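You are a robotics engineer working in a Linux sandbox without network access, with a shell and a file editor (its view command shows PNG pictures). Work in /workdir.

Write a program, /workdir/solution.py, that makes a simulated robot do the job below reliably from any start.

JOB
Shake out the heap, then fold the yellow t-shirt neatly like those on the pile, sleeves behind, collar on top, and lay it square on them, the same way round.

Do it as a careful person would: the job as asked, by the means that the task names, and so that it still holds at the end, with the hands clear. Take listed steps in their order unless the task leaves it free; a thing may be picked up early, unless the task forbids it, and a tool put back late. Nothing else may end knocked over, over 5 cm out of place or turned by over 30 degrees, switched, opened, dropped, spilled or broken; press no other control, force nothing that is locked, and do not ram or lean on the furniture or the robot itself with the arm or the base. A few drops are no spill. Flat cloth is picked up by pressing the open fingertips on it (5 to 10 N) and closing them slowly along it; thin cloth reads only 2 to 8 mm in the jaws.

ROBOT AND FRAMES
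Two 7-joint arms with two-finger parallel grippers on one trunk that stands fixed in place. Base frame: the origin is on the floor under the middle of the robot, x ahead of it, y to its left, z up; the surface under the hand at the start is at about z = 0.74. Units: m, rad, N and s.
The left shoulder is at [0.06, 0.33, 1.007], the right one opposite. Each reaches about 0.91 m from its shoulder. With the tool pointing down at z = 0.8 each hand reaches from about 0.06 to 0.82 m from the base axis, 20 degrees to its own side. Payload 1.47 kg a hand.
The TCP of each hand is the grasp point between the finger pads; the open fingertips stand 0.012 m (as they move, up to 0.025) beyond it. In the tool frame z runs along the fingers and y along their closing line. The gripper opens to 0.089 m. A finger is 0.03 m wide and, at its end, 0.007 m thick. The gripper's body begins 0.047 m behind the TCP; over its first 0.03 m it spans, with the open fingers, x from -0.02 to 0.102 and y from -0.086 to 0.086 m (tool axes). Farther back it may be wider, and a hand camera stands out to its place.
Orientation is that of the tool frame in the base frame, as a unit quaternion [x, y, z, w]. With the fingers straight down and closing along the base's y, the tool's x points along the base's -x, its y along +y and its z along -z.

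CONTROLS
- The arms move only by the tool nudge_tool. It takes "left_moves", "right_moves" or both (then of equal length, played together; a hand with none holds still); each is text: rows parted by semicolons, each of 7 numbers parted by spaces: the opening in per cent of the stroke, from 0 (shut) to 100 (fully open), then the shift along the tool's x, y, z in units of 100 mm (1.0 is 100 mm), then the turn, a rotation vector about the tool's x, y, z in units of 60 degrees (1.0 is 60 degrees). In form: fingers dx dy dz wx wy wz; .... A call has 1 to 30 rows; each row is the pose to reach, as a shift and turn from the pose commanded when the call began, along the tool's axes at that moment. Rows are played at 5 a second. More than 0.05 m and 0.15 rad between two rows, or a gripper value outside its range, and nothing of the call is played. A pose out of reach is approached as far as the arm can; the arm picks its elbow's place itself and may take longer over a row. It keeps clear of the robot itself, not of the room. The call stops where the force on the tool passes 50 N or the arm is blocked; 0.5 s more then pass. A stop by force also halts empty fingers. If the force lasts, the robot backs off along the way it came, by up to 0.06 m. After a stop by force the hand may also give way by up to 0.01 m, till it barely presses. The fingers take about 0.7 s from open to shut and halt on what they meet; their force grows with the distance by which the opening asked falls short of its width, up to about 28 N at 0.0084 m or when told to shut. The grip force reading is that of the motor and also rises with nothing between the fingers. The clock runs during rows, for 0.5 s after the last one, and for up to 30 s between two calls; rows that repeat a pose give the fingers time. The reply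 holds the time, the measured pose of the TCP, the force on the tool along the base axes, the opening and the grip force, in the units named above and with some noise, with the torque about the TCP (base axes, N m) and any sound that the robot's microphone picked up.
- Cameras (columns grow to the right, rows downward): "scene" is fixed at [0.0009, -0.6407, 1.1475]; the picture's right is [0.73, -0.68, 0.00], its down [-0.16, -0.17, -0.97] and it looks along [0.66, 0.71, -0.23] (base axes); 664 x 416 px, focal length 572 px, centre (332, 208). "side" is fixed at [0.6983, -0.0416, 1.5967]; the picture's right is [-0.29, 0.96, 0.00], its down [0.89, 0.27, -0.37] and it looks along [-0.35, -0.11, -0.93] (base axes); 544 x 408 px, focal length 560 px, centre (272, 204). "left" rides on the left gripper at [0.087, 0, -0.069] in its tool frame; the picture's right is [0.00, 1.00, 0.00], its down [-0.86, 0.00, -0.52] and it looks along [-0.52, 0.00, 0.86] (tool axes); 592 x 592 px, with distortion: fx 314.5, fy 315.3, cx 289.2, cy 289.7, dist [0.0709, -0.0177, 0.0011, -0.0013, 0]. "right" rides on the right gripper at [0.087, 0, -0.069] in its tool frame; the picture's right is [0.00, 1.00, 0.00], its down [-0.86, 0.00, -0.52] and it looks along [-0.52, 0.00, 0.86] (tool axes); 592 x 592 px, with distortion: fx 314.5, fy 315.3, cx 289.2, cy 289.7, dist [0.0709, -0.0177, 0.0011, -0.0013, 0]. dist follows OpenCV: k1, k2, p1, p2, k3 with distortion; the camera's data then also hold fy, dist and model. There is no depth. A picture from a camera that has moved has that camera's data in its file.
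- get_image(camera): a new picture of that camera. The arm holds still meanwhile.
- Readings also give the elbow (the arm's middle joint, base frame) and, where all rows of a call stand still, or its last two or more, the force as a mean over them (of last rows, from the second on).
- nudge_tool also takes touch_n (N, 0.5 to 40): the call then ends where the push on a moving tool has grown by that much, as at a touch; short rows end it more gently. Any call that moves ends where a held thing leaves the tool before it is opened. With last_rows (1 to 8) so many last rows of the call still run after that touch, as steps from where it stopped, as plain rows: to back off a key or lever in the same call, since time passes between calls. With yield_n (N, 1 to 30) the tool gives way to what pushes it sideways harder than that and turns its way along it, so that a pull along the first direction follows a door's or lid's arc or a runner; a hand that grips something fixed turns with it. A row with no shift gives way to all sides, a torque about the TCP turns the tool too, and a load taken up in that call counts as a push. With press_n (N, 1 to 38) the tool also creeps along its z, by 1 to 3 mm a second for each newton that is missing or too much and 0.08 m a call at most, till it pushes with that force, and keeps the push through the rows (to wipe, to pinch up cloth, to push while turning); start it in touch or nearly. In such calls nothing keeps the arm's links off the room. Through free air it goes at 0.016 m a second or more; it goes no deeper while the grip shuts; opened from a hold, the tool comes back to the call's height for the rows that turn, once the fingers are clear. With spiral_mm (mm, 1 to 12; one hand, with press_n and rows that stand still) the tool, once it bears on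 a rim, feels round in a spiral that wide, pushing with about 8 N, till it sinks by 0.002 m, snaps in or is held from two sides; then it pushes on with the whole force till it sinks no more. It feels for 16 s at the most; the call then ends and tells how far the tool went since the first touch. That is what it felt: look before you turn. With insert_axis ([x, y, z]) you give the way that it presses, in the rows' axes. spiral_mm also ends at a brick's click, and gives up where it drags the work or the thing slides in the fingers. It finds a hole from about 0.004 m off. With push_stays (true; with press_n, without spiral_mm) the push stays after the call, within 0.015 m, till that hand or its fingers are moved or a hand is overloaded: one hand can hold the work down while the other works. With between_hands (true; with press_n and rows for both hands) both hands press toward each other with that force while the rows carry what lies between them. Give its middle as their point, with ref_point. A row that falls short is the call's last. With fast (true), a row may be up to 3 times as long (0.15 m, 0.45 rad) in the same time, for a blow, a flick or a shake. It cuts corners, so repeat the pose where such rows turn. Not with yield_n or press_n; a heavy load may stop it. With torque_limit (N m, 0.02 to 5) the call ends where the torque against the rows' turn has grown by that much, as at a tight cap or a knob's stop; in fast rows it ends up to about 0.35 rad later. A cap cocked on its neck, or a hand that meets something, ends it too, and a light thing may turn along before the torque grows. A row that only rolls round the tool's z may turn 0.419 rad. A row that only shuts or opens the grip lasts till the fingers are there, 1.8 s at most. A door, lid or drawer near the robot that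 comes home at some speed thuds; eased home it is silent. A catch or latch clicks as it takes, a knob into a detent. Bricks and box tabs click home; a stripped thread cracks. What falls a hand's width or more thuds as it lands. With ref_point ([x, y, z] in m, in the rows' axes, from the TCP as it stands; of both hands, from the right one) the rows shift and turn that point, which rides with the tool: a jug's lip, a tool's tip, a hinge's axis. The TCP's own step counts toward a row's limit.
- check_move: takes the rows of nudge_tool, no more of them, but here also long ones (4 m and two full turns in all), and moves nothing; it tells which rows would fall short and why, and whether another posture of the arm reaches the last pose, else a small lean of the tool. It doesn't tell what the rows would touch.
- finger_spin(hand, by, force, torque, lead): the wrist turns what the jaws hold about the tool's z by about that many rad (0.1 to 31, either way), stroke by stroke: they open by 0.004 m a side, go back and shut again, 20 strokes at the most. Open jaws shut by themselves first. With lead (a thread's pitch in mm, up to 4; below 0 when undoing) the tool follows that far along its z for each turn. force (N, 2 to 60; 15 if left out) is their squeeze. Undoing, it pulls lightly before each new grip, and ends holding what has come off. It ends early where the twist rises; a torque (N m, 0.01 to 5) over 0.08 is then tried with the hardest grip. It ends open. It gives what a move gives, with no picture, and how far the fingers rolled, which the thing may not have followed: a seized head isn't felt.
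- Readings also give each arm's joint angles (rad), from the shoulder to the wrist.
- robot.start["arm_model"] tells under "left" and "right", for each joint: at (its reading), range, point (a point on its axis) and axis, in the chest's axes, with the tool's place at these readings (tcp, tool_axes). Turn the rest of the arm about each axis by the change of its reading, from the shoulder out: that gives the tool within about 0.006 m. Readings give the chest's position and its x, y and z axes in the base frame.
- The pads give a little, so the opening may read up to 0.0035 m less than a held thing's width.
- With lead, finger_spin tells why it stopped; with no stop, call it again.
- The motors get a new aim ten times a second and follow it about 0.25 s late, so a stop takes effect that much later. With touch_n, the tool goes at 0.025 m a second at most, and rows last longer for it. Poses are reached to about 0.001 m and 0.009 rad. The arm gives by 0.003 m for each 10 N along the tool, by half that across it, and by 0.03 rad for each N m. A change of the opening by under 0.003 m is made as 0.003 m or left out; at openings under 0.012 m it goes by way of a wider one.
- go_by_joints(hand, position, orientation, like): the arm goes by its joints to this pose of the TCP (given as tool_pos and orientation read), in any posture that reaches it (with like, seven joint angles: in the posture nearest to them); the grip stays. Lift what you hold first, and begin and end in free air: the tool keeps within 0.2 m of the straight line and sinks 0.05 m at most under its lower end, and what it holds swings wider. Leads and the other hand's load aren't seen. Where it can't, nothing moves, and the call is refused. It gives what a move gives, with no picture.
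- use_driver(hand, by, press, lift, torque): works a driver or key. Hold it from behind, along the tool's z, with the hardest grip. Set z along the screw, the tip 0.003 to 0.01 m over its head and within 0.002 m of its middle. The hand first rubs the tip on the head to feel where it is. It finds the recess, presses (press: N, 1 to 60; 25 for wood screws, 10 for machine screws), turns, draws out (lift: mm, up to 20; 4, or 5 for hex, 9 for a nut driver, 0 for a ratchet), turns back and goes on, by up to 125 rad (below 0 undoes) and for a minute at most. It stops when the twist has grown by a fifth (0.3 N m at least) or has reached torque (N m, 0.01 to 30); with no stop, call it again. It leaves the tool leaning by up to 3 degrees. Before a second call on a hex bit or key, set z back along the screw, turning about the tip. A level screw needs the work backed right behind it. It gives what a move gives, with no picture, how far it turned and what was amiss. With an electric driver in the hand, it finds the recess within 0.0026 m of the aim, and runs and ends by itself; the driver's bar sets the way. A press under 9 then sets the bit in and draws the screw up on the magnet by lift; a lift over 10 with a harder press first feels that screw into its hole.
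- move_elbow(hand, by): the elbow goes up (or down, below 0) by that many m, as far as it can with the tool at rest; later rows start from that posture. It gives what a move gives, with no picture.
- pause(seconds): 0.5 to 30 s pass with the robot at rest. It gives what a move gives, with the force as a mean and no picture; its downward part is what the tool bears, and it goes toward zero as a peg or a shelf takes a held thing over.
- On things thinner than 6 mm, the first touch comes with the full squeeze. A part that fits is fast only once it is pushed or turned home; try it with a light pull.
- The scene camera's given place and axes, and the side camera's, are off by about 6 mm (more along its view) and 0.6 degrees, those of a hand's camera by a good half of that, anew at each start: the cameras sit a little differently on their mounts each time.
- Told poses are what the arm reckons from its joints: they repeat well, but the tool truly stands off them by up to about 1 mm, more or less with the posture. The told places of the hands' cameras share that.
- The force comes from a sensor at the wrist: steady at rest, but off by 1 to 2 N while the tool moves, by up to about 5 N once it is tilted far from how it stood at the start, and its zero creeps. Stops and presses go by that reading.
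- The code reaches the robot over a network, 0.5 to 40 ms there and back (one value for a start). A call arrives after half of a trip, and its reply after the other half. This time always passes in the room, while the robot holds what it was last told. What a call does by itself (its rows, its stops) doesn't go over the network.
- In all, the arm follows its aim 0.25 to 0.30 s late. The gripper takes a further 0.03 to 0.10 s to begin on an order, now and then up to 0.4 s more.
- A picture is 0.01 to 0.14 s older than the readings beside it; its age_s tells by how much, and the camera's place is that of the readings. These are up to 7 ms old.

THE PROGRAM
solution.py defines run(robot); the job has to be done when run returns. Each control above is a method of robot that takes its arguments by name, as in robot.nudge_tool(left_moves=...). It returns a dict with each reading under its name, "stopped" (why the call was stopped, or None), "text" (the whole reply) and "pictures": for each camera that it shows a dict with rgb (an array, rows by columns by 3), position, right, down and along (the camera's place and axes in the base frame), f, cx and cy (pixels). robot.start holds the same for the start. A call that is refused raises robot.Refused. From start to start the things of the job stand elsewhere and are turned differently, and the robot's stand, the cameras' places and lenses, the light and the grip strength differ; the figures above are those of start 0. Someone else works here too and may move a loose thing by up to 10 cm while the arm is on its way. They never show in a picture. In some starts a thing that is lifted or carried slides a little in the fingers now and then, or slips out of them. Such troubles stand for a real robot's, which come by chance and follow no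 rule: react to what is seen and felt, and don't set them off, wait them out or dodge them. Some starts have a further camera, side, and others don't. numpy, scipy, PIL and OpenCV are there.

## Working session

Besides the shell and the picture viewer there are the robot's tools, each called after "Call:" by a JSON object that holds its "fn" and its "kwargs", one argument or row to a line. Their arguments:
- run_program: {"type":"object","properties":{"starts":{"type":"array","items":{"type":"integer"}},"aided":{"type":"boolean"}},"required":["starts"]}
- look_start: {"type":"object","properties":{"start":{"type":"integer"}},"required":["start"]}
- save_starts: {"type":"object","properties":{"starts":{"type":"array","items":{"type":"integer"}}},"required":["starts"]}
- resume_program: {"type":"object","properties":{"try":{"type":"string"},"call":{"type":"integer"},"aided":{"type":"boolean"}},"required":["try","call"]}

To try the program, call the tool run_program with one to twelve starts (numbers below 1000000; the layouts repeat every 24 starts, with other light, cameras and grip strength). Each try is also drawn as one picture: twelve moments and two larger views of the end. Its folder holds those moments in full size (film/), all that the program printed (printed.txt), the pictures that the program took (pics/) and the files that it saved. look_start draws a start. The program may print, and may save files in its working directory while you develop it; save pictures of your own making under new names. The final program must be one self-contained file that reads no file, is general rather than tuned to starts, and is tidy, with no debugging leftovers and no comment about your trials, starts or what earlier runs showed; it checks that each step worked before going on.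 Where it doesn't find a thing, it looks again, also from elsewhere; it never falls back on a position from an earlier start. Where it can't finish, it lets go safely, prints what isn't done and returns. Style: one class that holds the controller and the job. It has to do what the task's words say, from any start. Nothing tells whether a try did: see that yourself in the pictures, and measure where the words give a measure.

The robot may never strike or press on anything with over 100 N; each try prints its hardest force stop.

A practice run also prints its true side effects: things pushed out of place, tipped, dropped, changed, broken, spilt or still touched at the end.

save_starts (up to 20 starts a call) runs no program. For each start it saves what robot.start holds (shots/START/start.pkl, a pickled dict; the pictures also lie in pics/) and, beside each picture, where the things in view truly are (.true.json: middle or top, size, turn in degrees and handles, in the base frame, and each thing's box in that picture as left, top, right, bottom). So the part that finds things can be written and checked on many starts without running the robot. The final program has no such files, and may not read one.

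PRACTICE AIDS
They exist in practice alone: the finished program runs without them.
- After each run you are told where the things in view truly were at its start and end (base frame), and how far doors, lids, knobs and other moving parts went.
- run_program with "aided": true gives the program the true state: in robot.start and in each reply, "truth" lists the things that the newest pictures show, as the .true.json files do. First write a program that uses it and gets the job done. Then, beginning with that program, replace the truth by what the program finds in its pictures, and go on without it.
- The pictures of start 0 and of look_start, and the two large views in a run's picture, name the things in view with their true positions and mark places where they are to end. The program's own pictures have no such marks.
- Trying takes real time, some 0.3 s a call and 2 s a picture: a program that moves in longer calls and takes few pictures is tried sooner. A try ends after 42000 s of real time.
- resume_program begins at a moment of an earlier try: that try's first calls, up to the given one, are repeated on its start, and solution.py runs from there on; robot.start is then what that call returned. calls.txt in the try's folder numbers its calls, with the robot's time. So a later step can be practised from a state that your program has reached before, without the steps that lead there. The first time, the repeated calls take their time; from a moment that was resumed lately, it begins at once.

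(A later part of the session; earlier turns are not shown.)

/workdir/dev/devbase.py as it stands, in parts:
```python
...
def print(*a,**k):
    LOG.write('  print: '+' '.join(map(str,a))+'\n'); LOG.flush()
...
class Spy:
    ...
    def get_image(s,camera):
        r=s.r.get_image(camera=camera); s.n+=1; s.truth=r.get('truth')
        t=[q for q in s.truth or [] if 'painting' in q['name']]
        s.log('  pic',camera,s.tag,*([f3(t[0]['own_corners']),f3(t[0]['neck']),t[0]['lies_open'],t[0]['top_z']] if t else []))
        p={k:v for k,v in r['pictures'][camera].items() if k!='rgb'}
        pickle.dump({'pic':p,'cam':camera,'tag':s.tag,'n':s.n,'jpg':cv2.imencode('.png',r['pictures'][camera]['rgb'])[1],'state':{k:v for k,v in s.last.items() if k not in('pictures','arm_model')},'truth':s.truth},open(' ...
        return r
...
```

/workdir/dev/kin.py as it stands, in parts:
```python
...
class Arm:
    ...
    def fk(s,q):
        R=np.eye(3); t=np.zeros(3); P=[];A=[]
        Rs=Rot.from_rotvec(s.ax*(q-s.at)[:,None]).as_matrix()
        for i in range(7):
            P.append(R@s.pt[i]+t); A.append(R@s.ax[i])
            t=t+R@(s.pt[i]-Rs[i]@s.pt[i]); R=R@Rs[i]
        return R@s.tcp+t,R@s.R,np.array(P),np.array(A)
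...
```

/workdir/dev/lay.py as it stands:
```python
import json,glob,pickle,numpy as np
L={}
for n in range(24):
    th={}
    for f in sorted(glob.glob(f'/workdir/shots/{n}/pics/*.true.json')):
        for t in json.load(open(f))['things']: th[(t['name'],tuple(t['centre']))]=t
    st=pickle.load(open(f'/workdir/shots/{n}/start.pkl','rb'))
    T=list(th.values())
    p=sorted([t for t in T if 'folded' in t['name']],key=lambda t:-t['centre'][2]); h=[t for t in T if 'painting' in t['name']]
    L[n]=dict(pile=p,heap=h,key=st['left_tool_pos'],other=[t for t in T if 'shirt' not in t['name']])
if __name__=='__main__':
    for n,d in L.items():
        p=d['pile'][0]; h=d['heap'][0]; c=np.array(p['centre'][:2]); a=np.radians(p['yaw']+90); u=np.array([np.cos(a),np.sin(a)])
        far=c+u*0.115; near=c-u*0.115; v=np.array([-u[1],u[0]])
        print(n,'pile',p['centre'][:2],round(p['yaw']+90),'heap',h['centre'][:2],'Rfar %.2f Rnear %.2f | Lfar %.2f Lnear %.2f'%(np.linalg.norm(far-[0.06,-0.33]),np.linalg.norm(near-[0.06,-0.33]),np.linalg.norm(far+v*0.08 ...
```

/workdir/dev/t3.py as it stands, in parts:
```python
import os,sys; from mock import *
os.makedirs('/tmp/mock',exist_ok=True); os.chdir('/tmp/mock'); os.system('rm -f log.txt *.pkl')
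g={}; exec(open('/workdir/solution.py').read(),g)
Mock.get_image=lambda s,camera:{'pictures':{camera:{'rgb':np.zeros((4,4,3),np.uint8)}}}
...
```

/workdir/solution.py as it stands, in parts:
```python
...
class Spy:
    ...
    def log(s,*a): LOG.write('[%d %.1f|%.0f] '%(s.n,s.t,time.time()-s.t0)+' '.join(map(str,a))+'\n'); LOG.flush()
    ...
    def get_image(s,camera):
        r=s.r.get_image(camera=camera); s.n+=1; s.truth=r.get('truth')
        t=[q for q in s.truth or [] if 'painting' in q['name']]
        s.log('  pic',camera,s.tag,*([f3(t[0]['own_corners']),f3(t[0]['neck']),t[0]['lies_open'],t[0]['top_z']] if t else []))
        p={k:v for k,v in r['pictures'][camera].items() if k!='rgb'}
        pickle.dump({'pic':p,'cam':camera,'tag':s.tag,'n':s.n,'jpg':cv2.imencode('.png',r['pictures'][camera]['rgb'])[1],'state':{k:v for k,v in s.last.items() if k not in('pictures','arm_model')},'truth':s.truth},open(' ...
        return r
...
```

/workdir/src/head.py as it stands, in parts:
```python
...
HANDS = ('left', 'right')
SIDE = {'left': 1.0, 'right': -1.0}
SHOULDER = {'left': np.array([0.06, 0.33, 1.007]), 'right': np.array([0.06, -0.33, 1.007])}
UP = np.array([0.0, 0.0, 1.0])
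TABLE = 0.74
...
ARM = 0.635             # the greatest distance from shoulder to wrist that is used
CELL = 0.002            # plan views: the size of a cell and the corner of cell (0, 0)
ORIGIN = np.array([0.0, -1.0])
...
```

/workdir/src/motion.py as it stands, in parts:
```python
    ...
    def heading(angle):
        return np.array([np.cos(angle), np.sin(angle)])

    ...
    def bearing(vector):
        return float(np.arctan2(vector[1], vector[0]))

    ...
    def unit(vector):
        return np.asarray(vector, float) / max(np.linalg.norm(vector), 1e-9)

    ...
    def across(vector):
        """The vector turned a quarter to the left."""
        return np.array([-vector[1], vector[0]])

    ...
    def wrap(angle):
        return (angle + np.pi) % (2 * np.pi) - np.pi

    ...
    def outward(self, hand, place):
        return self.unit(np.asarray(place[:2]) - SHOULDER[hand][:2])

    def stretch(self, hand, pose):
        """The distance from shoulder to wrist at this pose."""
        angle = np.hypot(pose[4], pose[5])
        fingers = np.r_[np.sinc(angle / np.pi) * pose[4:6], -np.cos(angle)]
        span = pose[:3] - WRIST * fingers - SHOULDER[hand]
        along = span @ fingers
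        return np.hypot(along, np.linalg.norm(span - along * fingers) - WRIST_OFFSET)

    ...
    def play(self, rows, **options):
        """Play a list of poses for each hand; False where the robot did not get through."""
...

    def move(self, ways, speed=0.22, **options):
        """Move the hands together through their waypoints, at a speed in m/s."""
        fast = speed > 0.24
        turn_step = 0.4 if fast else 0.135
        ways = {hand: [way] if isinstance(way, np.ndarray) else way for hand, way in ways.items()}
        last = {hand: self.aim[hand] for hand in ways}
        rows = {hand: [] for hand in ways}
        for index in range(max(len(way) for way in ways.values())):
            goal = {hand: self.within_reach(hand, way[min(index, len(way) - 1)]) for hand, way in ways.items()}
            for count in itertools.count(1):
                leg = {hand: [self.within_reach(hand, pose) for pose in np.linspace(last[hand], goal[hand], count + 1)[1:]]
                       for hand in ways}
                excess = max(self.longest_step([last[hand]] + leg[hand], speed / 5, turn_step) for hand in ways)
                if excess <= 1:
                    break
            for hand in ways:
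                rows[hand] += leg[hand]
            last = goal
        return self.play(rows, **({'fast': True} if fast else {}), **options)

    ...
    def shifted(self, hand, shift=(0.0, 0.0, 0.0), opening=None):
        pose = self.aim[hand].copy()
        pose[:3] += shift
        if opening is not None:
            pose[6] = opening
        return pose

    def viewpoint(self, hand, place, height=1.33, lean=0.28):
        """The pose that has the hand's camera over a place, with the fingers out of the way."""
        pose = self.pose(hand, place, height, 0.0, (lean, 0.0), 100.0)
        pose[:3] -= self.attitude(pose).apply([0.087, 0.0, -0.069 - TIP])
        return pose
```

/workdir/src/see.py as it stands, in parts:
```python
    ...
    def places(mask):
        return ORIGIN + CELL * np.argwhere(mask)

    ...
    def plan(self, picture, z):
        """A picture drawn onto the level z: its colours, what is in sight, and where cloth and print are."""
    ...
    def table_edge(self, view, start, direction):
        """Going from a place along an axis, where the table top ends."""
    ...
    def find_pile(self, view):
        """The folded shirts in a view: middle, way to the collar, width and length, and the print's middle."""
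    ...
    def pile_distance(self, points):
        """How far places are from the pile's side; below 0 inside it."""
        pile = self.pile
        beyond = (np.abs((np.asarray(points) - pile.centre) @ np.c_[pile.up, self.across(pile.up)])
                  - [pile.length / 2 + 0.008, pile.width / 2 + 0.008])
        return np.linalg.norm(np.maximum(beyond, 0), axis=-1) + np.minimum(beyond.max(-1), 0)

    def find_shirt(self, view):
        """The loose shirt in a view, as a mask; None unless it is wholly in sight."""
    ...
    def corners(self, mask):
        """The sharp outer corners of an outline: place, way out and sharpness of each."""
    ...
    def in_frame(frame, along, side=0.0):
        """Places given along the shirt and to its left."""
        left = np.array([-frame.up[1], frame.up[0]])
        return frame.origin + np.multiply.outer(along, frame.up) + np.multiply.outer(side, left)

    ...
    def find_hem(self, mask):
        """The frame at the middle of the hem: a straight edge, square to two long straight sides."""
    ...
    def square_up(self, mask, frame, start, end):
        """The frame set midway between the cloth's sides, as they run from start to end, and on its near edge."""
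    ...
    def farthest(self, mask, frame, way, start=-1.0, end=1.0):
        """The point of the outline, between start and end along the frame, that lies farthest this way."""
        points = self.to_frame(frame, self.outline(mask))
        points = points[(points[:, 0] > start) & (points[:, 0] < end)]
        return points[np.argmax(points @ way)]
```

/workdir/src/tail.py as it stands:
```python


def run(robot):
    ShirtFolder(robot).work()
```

View /workdir/v/m.png

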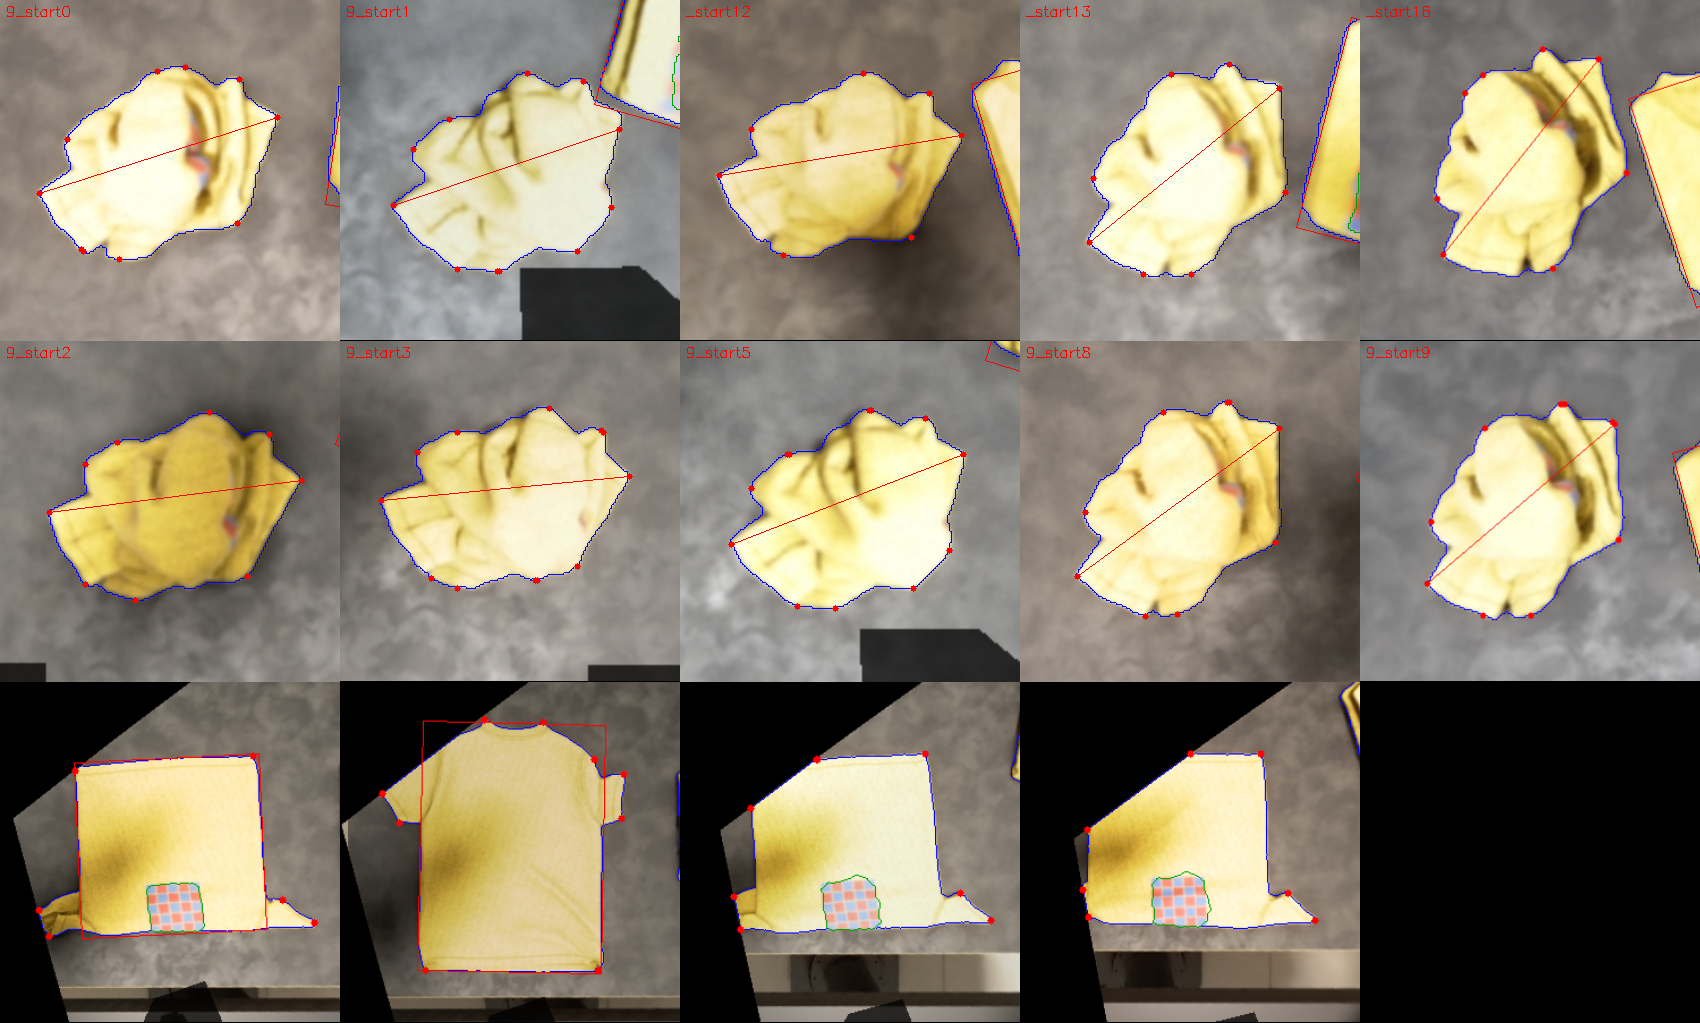

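```bash
cd /workdir; python3 - <<'E'
s=open('src/motion.py').read()
s=s.replace("def move(self, ways, speed=0.22, **options):","def move(self, ways, speed=0.22, dwell=0, **options):")
s=s.replace("        return self.play(rows, **({'fast'","        rows = {hand: poses + poses[-1:] * dwell for hand, poses in rows.items()}\n        return self.play(rows, **({'fast'")
open('src/motion.py','w').write(s)
s=open('src/head.py').read()
s=s.replace("CELL = 0.002 ","""STROKE = 0.00089        # the gap for each per cent of opening
HOVER = 0.87
QUICK = 0.6
CELL = 0.002 """)
open('src/head.py','w').write(s)
E
cat > src/job.py <<'E'

    # ---- looking ----

    def picture(self, hand):
        return self.robot.get_image(camera=hand)['pictures'][hand]

    def parked(self, hand):
        """A pose out of the way of the other hand and its camera."""
        y = SIDE[hand] * max(0.36, SIDE[hand] * self.area.origin[1] + 0.55)
        return self.pose(hand, (0.36, np.clip(y, -0.7, 0.85)), 1.08, SIDE[hand] * 0.4, opening=100.0)

    def travel(self, goals, dwell=0):
        """Rise clear of the things on the table, then go quickly to these poses."""
        ways = {}
        for hand, goal in goals.items():
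            ways[hand] = [goal]
            if any(self.aim[other][2] < HOVER - 0.03 for other in goals):
                ways[hand].insert(0, self.shifted(hand, UP * max(0.0, HOVER - self.aim[hand][2])))
        return self.move(ways, QUICK, dwell)

    def survey(self):
        self.travel({hand: self.viewpoint(hand, (0.53, SIDE[hand] * 0.24), 1.33, 0.47) for hand in HANDS}, 3)
        pictures = {hand: self.picture(hand) for hand in HANDS}
        self.left_edge = self.table_edge(self.plan(pictures['left'], TABLE), np.array([0.6, 0.1]), np.array([0, 1.0]))[1]
        self.near_edge = self.table_edge(self.plan(pictures['right'], TABLE), np.array([0.45, -0.24]), np.array([-1.0, 0]))[0]
        piles = [(abs(pile.centre[1] - picture['position'][1]), pile) for picture in pictures.values()
                 for pile in self.find_pile(self.plan(picture, self.pile_top))]
        self.pile = min(piles, key=lambda item: item[0])[1]
        self.area = self.choose_area()
        views = [self.plan(picture, TABLE + 0.005) for picture in pictures.values()]
        found = [self.places(mask).mean(0) for mask in map(self.find_shirt, views) if mask is not None]
        return np.mean(found, axis=0) if found else self.in_frame(self.area, 0.25)

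    def choose_area(self):
        """Where the shirt is best spread: on the table, clear of the pile and in reach of both hands."""
        along = np.array([0.0, 0.0, 0.27, 0.27, 0.33, 0.33, 0.42, 0.42, 0.15, 0.15])
        side = np.array([0.19, -0.19, 0.23, -0.23, 0.27, -0.27, 0.14, -0.14, 0.17, -0.17])
        best, area = np.inf, None
        for x, y, angle in itertools.product(np.arange(0.03, 0.13, 0.02), np.arange(0.14, 0.42, 0.01), np.arange(-0.4, 0.41, 0.05)):
            frame = SimpleNamespace(origin=np.array([self.near_edge + x, self.left_edge - y]), up=self.heading(angle))
            rim = self.in_frame(frame, along, side)
            room = np.r_[rim[:, 0] - self.near_edge - 0.025, self.left_edge - rim[:, 1], self.pile_distance(rim) - 0.01]
            far = max(np.linalg.norm(self.in_frame(frame, 0.45, SIDE[hand] * 0.15) - SHOULDER[hand][:2]) for hand in HANDS)
            cost = (10 * np.maximum(-room, 0).sum() + np.maximum(0.02 - room, 0).sum() + 0.05 * abs(angle)
                    + 0.3 * max(far - 0.72, 0) + 4 * max(far - 0.87, 0))
            if cost < best:
                best, area = cost, frame
        return area

    def look(self, place=None, height=1.3, lean=0.52):
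        """Look down on the shirt with the left hand's camera."""
        place = self.in_frame(self.area, 0.1) if place is None else place
        self.travel({'left': self.viewpoint('left', place, height, lean), 'right': self.parked('right')}, 3)
        self.view = self.plan(self.picture('left'), TABLE + 0.005)
        return self.find_shirt(self.view)

    # ---- handling cloth ----

    def grip(self, hand, spot, out, camera=None, tilt=0.0, opening=45.0, anchor=1.0):
        """The pose that sets a hand on the cloth for a pinch, and what that pose costs.

        The jaws close along the way out over the cloth's edge and meet at the spot. Where the arm must lean to
        get there, it leans about the closing line, which is turned as far as that takes.
        """
        camera = self.outward(hand, spot) if camera is None else camera
        best = None
        for turn, lean in sorted(itertools.product(np.linspace(-1.5, 1.5, 21), np.arange(0, 0.75, 0.03)),
                                 key=lambda pair: abs(pair[0]) + 2 * pair[1]):
            line = self.heading(self.bearing(out) + turn)
            normal = self.across(line)
            yaws = [yaw for yaw in (self.bearing(normal), self.bearing(-normal))
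                    if abs(self.wrap(yaw - self.bearing(self.outward(hand, spot)))) < 2.45]
            yaw = max(yaws, key=lambda yaw: self.heading(yaw) @ camera)
            half = opening * STROKE / 2
            pose = self.pose(hand, spot + anchor * line * half * np.cos(tilt),
                             TABLE + (half + 0.007) * np.sin(tilt) + 0.015 * np.sin(lean), yaw,
                             lean * normal * np.sign(normal @ self.outward(hand, spot)) - tilt * line, opening)
            best = SimpleNamespace(pose=pose, line=line, tilt=tilt, anchor=anchor, cost=abs(turn) + 2 * lean)
            if self.stretch(hand, pose) <= ARM:
                return best
        best.cost = 9.0
        return best

    def clearance(self, grip):
        """How far the fingers of a pinch stay from the pile."""
        reach = grip.pose[6] * STROKE / 2 + 0.018
        rim = [grip.pose[:2] + a * reach * grip.line + b * 0.016 * self.across(grip.line)
               for a in (-1, -0.5, 0, 0.5, 1) for b in (-1, 1)]
        return self.pile_distance(rim).min()

    def holds(self, hand):
        return self.reading[hand + '_finger_gap'] > 0.0012

    def pinch(self, grips):
        """Press the open fingertips on the cloth and close them slowly along it."""
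        def raised(height):
            return {hand: grip.pose + np.r_[UP * height, 0, 0, 0, 0] for hand, grip in grips.items()}
        idle = {hand: self.parked(hand) for hand in HANDS if hand not in grips}
        self.travel({**idle, **raised(HOVER - TABLE)})
        self.move(raised(0.01))
        self.play({hand: [self.aim[hand]] * 4 for hand in grips}, press_n=7)
        rows = {}
        for hand, grip in grips.items():
            rows[hand] = []
            for opening in [*np.linspace(grip.pose[6], 14, 8)[1:], 0.0]:
                shut = (grip.pose[6] - max(opening, 6)) * STROKE / 2
                shift = np.r_[-grip.anchor * shut * np.cos(grip.tilt) * grip.line, -shut * np.sin(grip.tilt)]
                rows[hand].append(self.shifted(hand, shift, opening))
        if self.P['close'] == 'press':
            self.play({hand: poses[:-1] for hand, poses in rows.items()}, press_n=7)
            self.play({hand: [self.shifted(hand, opening=0.0)] for hand in grips})
        else:
            self.play({hand: [pose - np.r_[UP * self.P['sink'], 0, 0, 0, 0] for pose in poses] for hand, poses in rows.items()})
        return all(self.holds(hand) for hand in grips)

    def let_go(self, hands, opening=32.0, away=(0.0, 0.0)):
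        self.move({hand: [self.shifted(hand, opening=opening), self.shifted(hand, np.r_[away, 0.004], opening),
                          self.shifted(hand, np.r_[away, 0.05], opening)] for hand in hands}, 0.15)

    def pair(self, frame, half, points):
        """Waypoints for both hands, side by side over places along a frame."""
        return {hand: [self.pose(hand, self.in_frame(frame, along, SIDE[hand] * half), z, self.carry_yaw[hand])
                       for along, z in points] for hand in HANDS}

    def hang_and_shake(self, frame, half, along, z):
        self.move(self.pair(frame, half, [(along, z - 0.07), (along, z), (along, z - 0.07), (along, z)]), 0.65, 2)

    # ---- the job ----

    def corner_grip(self, hand, corner, line):
        options = []
        for inset, aside, turn in itertools.product((0.02, 0.03, 0.04), (0, -0.5, 0.5), (0, 0.4, -0.4, 0.8, -0.8, 1.2, -1.2, 1.57)):
            spot = corner.place - inset * self.heading(self.bearing(corner.out) + aside)
            grip = self.grip(hand, spot, self.heading(self.bearing(line) + turn), corner.out, anchor=0.0)
            grip.cost += 40 * (inset - 0.02) + 0.5 * abs(aside) + 0.4 * abs(turn) + 300 * max(0.008 - self.clearance(grip), 0)
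            options.append(grip)
            if grip.cost < 0.01:
                break
        return min(options, key=lambda grip: grip.cost)

    def shake_by_corners(self, mask):
        pair = max(itertools.combinations(self.corners(mask), 2),
                   key=lambda two: np.linalg.norm(two[0].place - two[1].place) + 0.02 * (two[0].turn + two[1].turn))
        left, right = sorted(pair, key=lambda corner: -corner.place[1])
        ahead = -self.across(self.unit(left.place - right.place))
        grips = {'left': self.corner_grip('left', left, ahead), 'right': self.corner_grip('right', right, ahead)}
        if not self.pinch(grips):
            self.let_go(HANDS)
            return False
        area = self.area
        self.carry_yaw = {hand: self.bearing(area.up) + SIDE[hand] * np.pi / 2 for hand in HANDS}
        lift = {hand: [self.shifted(hand, UP * 0.1)] + way for hand, way in self.pair(area, 0.2, [(0.12, 1.15)]).items()}
        self.move(lift)
        self.move(self.pair(area, 0.28, [(0.12, 1.15)]), 0.025, touch_n=2.5)
        half = np.linalg.norm(self.aim['left'][:2] - self.aim['right'][:2]) / 2 - 0.008
        self.hang_and_shake(area, half, 0.12, 1.15)
        self.move(self.pair(area, half, [(0.0, 1.1), (0.0, 1.04), (0.14, 0.89), (0.26, 0.8), (0.34, 0.765)]))
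        self.let_go(HANDS)
        return True

    def shake_by_hem(self, mask, hem):
        grips = {}
        for hand in HANDS:
            corner = self.farthest(mask, hem, [-1, SIDE[hand]])
            way = {'A': [-1, 0], 'B': [0, SIDE[hand]], 'C': [-0.707, 0.707 * SIDE[hand]]}[self.P['hem']]
            inset = {'A': [0.018, 0.017], 'B': [0.014, 0.02], 'C': [0.02, 0.02]}[self.P['hem']]
            spot = self.in_frame(hem, corner[0] + inset[0], corner[1] - SIDE[hand] * inset[1])
            grips[hand] = self.grip(hand, spot, self.in_frame(hem, *way) - hem.origin, hem.up + SIDE[hand] * self.across(hem.up))
        if not self.pinch(grips):
            self.let_go(HANDS)
            return False
        area = self.area
        half = np.linalg.norm(self.aim['left'][:2] - self.aim['right'][:2]) / 2
        turn = self.wrap(self.bearing(area.up) - self.bearing(hem.up))
        self.carry_yaw = {hand: self.aim[hand][3] + turn for hand in HANDS}
        self.move(self.pair(area, half, [(0.1, 0.9), (0.25, 1.26)]))
        self.hang_and_shake(area, half, 0.25, 1.26)
        self.move(self.pair(area, half, [(0.46, 1.22), (0.46, 1.16), (0.29, 0.97), (0.12, 0.81), (0.05, 0.765), (0.02, 0.752)]))
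        self.let_go(HANDS, away=-0.01 * area.up)
        return True

    def fold_over(self, spot, target, height, tilt=0.0):
        """With the hand that is better placed, pinch the cloth's edge at a spot and lay it over to the target."""
        out = self.unit(spot - target)
        grips = {hand: self.grip(hand, spot, out, tilt=tilt) for hand in HANDS}
        hand = min(HANDS, key=lambda hand: grips[hand].cost + max(np.linalg.norm(place - SHOULDER[hand][:2]) for place in (spot, target)))
        if self.pinch({hand: grips[hand]}):
            start = self.aim[hand]
            span = np.linalg.norm(target - spot)
            way = [self.pose(hand, start[:2] + share * (target - start[:2]), TABLE + height + rise * span, lean=start[4:6])
                   for share, rise in ((0.08, 0.08), (0.28, 0.23), (0.5, 0.28), (0.75, 0.19), (0.93, 0.05), (1.0, 0.0))]
            self.move({hand: way}, 0.16)
        self.let_go([hand], away=-0.008 * out)

    def fold_sides(self, mask, shirt):
        for side in (-1, 1):
            half = self.pile.width / 2
            corner = self.farthest(mask, shirt, [-1, side], end=0.1)
            cuff = self.farthest(mask, shirt, [0.1, side], 0.24, 0.37)
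            folds = [(cuff[0] - 0.008, abs(cuff[1]) - 0.024, half), (corner[0] + 0.018, abs(corner[1]) - 0.018, half - self.P['taper'])]
            for along, reach, line in folds[::self.P['order']]:
                self.fold_over(self.in_frame(shirt, along, side * reach), self.in_frame(shirt, along, side * (2 * line - reach + 0.002)), 0.014)
            self.robot.tag = 'side%d' % side
            mask = self.look()
        return mask

    def fold_half(self, strip):
        line = strip.length - self.pile.length
        self.fold_over(self.in_frame(strip, 0.022), self.in_frame(strip, 2 * line - 0.022 - 0.01), 0.02, 0.1)

    def stack(self, packet):
        pile = self.pile
        spot = self.in_frame(packet, self.P['catch'])
        near, far = (pile.centre + sign * pile.length / 2 * pile.up for sign in (-1, 1))
        def strain(hand):
            distance = [np.linalg.norm(place - SHOULDER[hand][:2]) for place in (spot, far)]
            return max(distance[0] - 0.68, distance[1] - 0.8)
        hand = min(HANDS, key=strain)
        grip = self.grip(hand, spot, -packet.up, SIDE[hand] * self.across(packet.up), self.P['tilt'], 55.0)
        if not self.pinch({hand: grip}):
            self.let_go([hand])
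            return False
        yaw = self.aim[hand][3] + self.wrap(self.bearing(pile.up) - self.bearing(packet.up)) - np.pi * np.sign(
            self.aim[hand][3] - self.bearing(self.outward(hand, spot)))
        lift = [self.pose(hand, self.in_frame(packet, along), z) for along, z in ((0.04, 0.8), (0.12, 0.92), (0.18, 1.06))]
        self.move({hand: lift}, 0.18)
        top, drop = self.pile_top, packet.length - self.P['catch']
        self.move({hand: self.pose(hand, far - 0.01 * pile.up, top + drop + 0.05, yaw)}, 0.2, 3)
        self.hook(hand)
        way = [self.pose(hand, near + along * pile.up, top + z, yaw, lean * self.P['lean'] * pile.up) for along, z, lean in
               ((pile.length - 0.01, drop + 0.01, 0), (0.14, 0.14, 0.4), (0.06, 0.06, 0.8), (0.025, 0.03, 1), (0.018, 0.016, 1))]
        self.move({hand: way}, 0.12)
        self.let_go([hand], 30.0, -0.03 * np.sin(self.P['lean']) * pile.up)
        self.final_hand = hand
        return True
E
cat > dev/e5.py <<'E'
KEYS=@KEYS@
VAR={0:dict(),1:dict(),2:dict(),3:dict()}
class Dev(ShirtFolder):
    def hook(s,hand):
        s.robot.tag='hang'; s.robot.get_image(camera='scene')
    def work(s):
        k=s.robot.start['left_tool_pos']; n=min(KEYS,key=lambda n:np.linalg.norm(np.array(KEYS[n])-k)); i=[0,1,2,3,4,5,8,9,10,12,13,14].index(n) if n in [0,1,2,3,4,5,8,9,10,12,13,14] else n%12
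        s.P=dict(close=['plain','press'][i%2],sink=0.001,hem='ABC'[i%3],order=[1,-1][i//2%2],taper=[0.0,0.009][i//6],tilt=[0.0,0.25,0.6][i//4],catch=0.028,lean=[0.8,0.4][(i+i//4)%2])
        print('layout',n,s.P)
        s.robot.tag='over'; heap=s.survey(); print(s.near_edge,s.left_edge,s.pile,s.area)
        for attempt in range(2):
            s.robot.tag='heap'; m=s.look(heap-[0.02,0],1.2,0.3)
            if s.shake_by_corners(m): break
        for attempt in range(2):
            s.robot.tag='lay1'; m=s.look(); hem=s.square_up(m,s.find_hem(m),0.04,0.2); print(hem)
            if s.shake_by_hem(m,hem): break
        s.robot.tag='lay2'; m=s.look(); shirt=s.square_up(m,s.find_hem(m),0.05,0.22); print(shirt)
        m=s.fold_sides(m,shirt)
        strip=s.square_up(m,shirt,0.06,0.34); print(strip)
        s.fold_half(strip)
        for attempt in range(2):
            s.robot.tag='half'; m=s.look(s.in_frame(strip,0.28),1.2,0.4); packet=s.square_up(m,strip,0.26,0.37); print(packet)
            if s.stack(packet): break
        s.travel({'left':s.parked('left')})
        s.travel({'right':s.viewpoint('right',s.pile.centre-[0.02,0],1.2,0.4)},3); s.robot.tag='end'; s.picture('right')
E
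cat > dev/build.sh <<'E'
#!/bin/bash
cd /workdir
parts="src/head.py src/motion.py src/see.py src/job.py"
if [ -z "$1" ]; then cat $parts src/tail.py > solution.py; else cat $parts dev/devbase.py dev/$1.py > solution.py
[ -f dev/keys.txt ] || (cd dev; python3 -c "from lay import L; print({n:d['key'] for n,d in L.items()})" > keys.txt)
python3 - <<'F'
s=open('solution.py').read().replace('@KEYS@',open('dev/keys.txt').read().strip()); open('solution.py','w').write(s)
F
fi
python3 -m py_compile solution.py
E
dev/build.sh e5; cat dev/kin.py | head -50
```

```text
import numpy as np, pickle
from scipy.spatial.transform import Rotation as Rot
D=pickle.load(open('/workdir/shots/0/start.pkl','rb'))
class Arm:
    def __init__(s,h,d=D):
        m=d['arm_model'][h]; s.at=np.array(m['at']); s.rng=np.array(m['range']); o=np.array(d['chest position'])
        s.pt=np.array(m['point'])+o; s.ax=np.array(m['axis']); s.ax/=np.linalg.norm(s.ax,axis=1)[:,None]
        s.tcp=np.array(m['tcp'])+o; s.R=Rot.from_matrix(np.array(m['tool_axes']).T).as_matrix()
    def fk(s,q):
        R=np.eye(3); t=np.zeros(3); P=[];A=[]
        Rs=Rot.from_rotvec(s.ax*(q-s.at)[:,None]).as_matrix()
        for i in range(7):
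            P.append(R@s.pt[i]+t); A.append(R@s.ax[i])
            t=t+R@(s.pt[i]-Rs[i]@s.pt[i]); R=R@Rs[i]
        return R@s.tcp+t,R@s.R,np.array(P),np.array(A)
    def ik(s,p,R,q=None,it=60):
        q=s.at.copy() if q is None else np.array(q,float)
        for k in range(it):
            x,Rx,P,A=s.fk(q)
            e=np.r_[p-x,0.3*Rot.from_matrix(R@Rx.T).as_rotvec()]
            if np.linalg.norm(e)<2e-4: break
            J=np.r_[np.cross(A,x-P).T,0.3*A.T]
            dq=J.T@np.linalg.solve(J@J.T+4e-4*np.eye(6),e)
            dq*=min(1,0.3/np.abs(dq).max())
            q=q+dq; q[:6]=np.clip(q[:6],s.rng[:6,0],s.rng[:6,1])
        return q,np.linalg.norm(e)
if __name__=='__main__':
    from base import down
    a=Arm('left')
    x,R,P,A=a.fk(np.zeros(7)); print(x.round(3),R.round(2),P.round(3),A.round(2))
    for z in (0.75,0.8,0.9,1.0,1.1,1.2,1.3,1.4,1.5,1.6):
        out=[]
        for pitch in (-20,0,15,30,45,60,75,90,120):
            q=None; best=None
            for r in np.arange(0.4,1.0,0.01):
                q,e=a.ik(np.array([0.06+r,0.33,z]),down(180,-pitch).as_matrix(),q)
                if e<1e-3: best=r
                elif best: break
            out.append('%d:%.2f'%(pitch,best or 0))
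        print(z,*out)
```

```bash
cd /workdir/dev; cat > fake.py <<'E'
from mock import *
import cv2,os
from lay import L
EDGE={0:(.33,.26),1:(.526,.2),12:(.23,.258),13:(.334,.306),14:(.534,.254),16:(.436,.26),2:(.674,.212),20:(.434,.208),3:(.534,.262),5:(.478,.216),8:(.736,.258),9:(.386,.208),10:(.68,.21),4:(.5,.21)}
PILE={14:((.77,-.16),28)}
HEAP=np.array([(0,.125),(.03,.075),(.06,.08),(.085,0),(.06,-.07),(.035,-.09),(0,-.125),(-.09,-.05),(-.07,.02),(-.075,.07)])
def sym(p): p=np.array(p,float); return np.r_[p,p[::-1]*[1,-1]]
SH={'lay1':sym([(0,.16),(.25,.16),(.31,.24),(.3,.14)]),'lay2':sym([(0,.16),(.27,.16),(.265,.2),(.32,.245),(.385,.14),(.44,.055),(.425,0)]),
    'side':sym([(0,.09),(.42,.09),(.44,.055),(.425,0)]),'half':sym([(.22,.09),(.42,.09),(.44,.055),(.425,0)])}
SH['side-1']=np.r_[SH['lay2'][:7],SH['side'][4:]]; SH['side1']=SH['side']
class Fake(Mock):
    def __init__(s,n):
        super().__init__(n); s.n=n; d=L[n]
        s.pc,a=PILE[n] if n in PILE else (d['pile'][0]['centre'][:2],d['pile'][0]['yaw']+90); s.pc=np.array(s.pc); s.pa=np.radians(a)
        s.le,s.ne=EDGE.get(n,(s.pc[1]+0.68,0.25)); s.state_fn=None
    def shirt(s):
        tag=s.dev.robot.tag
        if tag in('over','heap'):
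            c=np.array(L[s.n]['heap'][0]['own_corners'])[2:,:2]; u=c[0]-c[1]; u/=np.linalg.norm(u); return c.mean(0)+[.01,0]+HEAP@np.array([[u[1],-u[0]],u])
        if tag in SH: return s.dev.in_frame(s.dev.area,SH[tag][:,0],SH[tag][:,1])
    def get_image(s,camera):
        if camera not in s.arm: return {'pictures':{camera:{'rgb':np.zeros((4,4,3),np.uint8)}}}
        x,R,_,_=s.arm[camera].fk(s.q[camera]); c,sn=np.cos(np.radians(31.2)),np.sin(np.radians(31.2))
        p=dict(position=x+R@[.087,0,-.069],right=R@[0,1.,0],down=R@[-c,0,-sn],along=R@[-sn,0,c],f=314.5,cx=289.2,cy=289.7)
        def px(P,z):
            d=np.c_[P,np.full(len(P),z)]-p['position']; w=np.maximum(d@p['along'],.05); return np.int32(np.c_[p['cx']+p['f']*(d@p['right'])/w,p['cy']+p['f']*(d@p['down'])/w]*16)
        im=np.full((592,592,3),190,np.uint8); fill=lambda P,z,col:cv2.fillPoly(im,[px(np.array(P),z)],col,cv2.LINE_AA,4)
        fill([(s.ne,s.le),(1.1,s.le),(1.1,-.9),(s.ne,-.9)],.74,(100,100,100))
        sh=s.shirt()
        if sh is not None: fill(sh,.745,(235,220,110))
        M=np.array([[np.cos(s.pa),np.sin(s.pa)],[-np.sin(s.pa),np.cos(s.pa)]]); sq=np.array([(1,1),(1,-1),(-1,-1),(-1,1)])
        fill(s.pc+sq*[.11,.09]@M,.782,(235,220,110))
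        for i in range(5):
            for j in range(5): fill(s.pc+(sq*.009+[-.056+(i-2)*.018,(j-2)*.018])@M,.782,(220,100,100) if (i+j)%2 else (120,140,220))
        p['rgb']=im; return {'pictures':{camera:p},'truth':None}
def trial(n):
    os.makedirs('/tmp/mock/%d'%n,exist_ok=True); os.chdir('/tmp/mock/%d'%n); os.system('rm -f log.txt *.pkl')
    g={}; exec(compile(open('/workdir/solution.py').read(),'/workdir/solution.py','exec'),g); m=Fake(n)
    init=g['Dev'].__init__
    def hook(self,r): init(self,r); m.dev=self
    g['Dev'].__init__=hook; g['run'](m); txt=open('log.txt').read()
    a=getattr(m.dev,'area',None)
    return '%d t=%.0f calls=%d clear=%.3f %s area %s\n'%(n,m.t,m.calls,m.minclear,sorted(set(c for c,_ in m.note)),a and (a.origin.round(2),round(np.degrees(m.dev.bearing(a.up)))))+''.join(l[:200]+'\n' for l in txt.split('\n') if '>>' in l)+(txt[txt.index('Traceback'):][-600:] if 'Traceback' in txt else '')
if __name__=='__main__':
    from multiprocessing import Pool
    with Pool(2) as P:
        for r in P.imap(trial,[int(a) for a in sys.argv[1:]] or range(24)): print(r,end='')
E
python3 -c "
from lay import L
print([n for n in L if not L[n]['pile'] or not L[n]['heap']])"; export OMP_NUM_THREADS=1; time python3 fake.py 0 8
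```

```text
[14, 22]
Still running in the background as job /tmp/bash_jobs.1000/6d0cb3713f37 (pid 2914).
```

```bash
cd /workdir/dev; kill -- -$(cat /tmp/bash_jobs.1000/6d0cb3713f37/pid); for n in 0 8; do tail -5 /tmp/mock/$n/log.txt | cut -c1-250; done
```

```text
[72 121.3|3]   . nudge 4  R[0.514 -0.301 0.865] F[0, 0, 0] g0.0267/0
[73 122.0|3]   . nudge 1 {'fast': True} L[0.360 0.488 1.104] F[0, 0, 0] g0.0890/0
[74 123.9|3]   . nudge 7 {'fast': True} R[0.573 -0.321 1.103] F[0, 0, 0] g0.0890/0
[75 123.9|3]   pic right end
[75 123.9|3] end
[24 52.8|3]   . nudge 3  L[0.398 0.691 0.775] F[0, 0, 0] g0.0400/0 R[0.295 0.413 0.778] F[0, 0, 0] g0.0400/0
[25 54.1|3]   . nudge 4 {'press_n': 7} L[0.398 0.691 0.775] F[0, 0, 0] g0.0400/0 R[0.295 0.413 0.778] F[0, 0, 0] g0.0400/0
[26 56.2|3]   . nudge 8  L[0.414 0.685 0.774] F[0, 0, 0] g0.0040/20 R[0.311 0.407 0.777] F[0, 0, 0] g0.0040/20
[27 59.3|3]   . nudge 13  L[0.624 0.599 1.282] F[0, 0, 0] g0.0040/20 R[0.523 0.316 1.273] F[0, 0, 0] g0.0040/20
[28 61.0|3]   . nudge 6 {'fast': True} L[0.624 0.599 1.282] F[0, 0, 0] g0.0040/20 R[0.523 0.316 1.273] F[0, 0, 0] g0.0040/20
```

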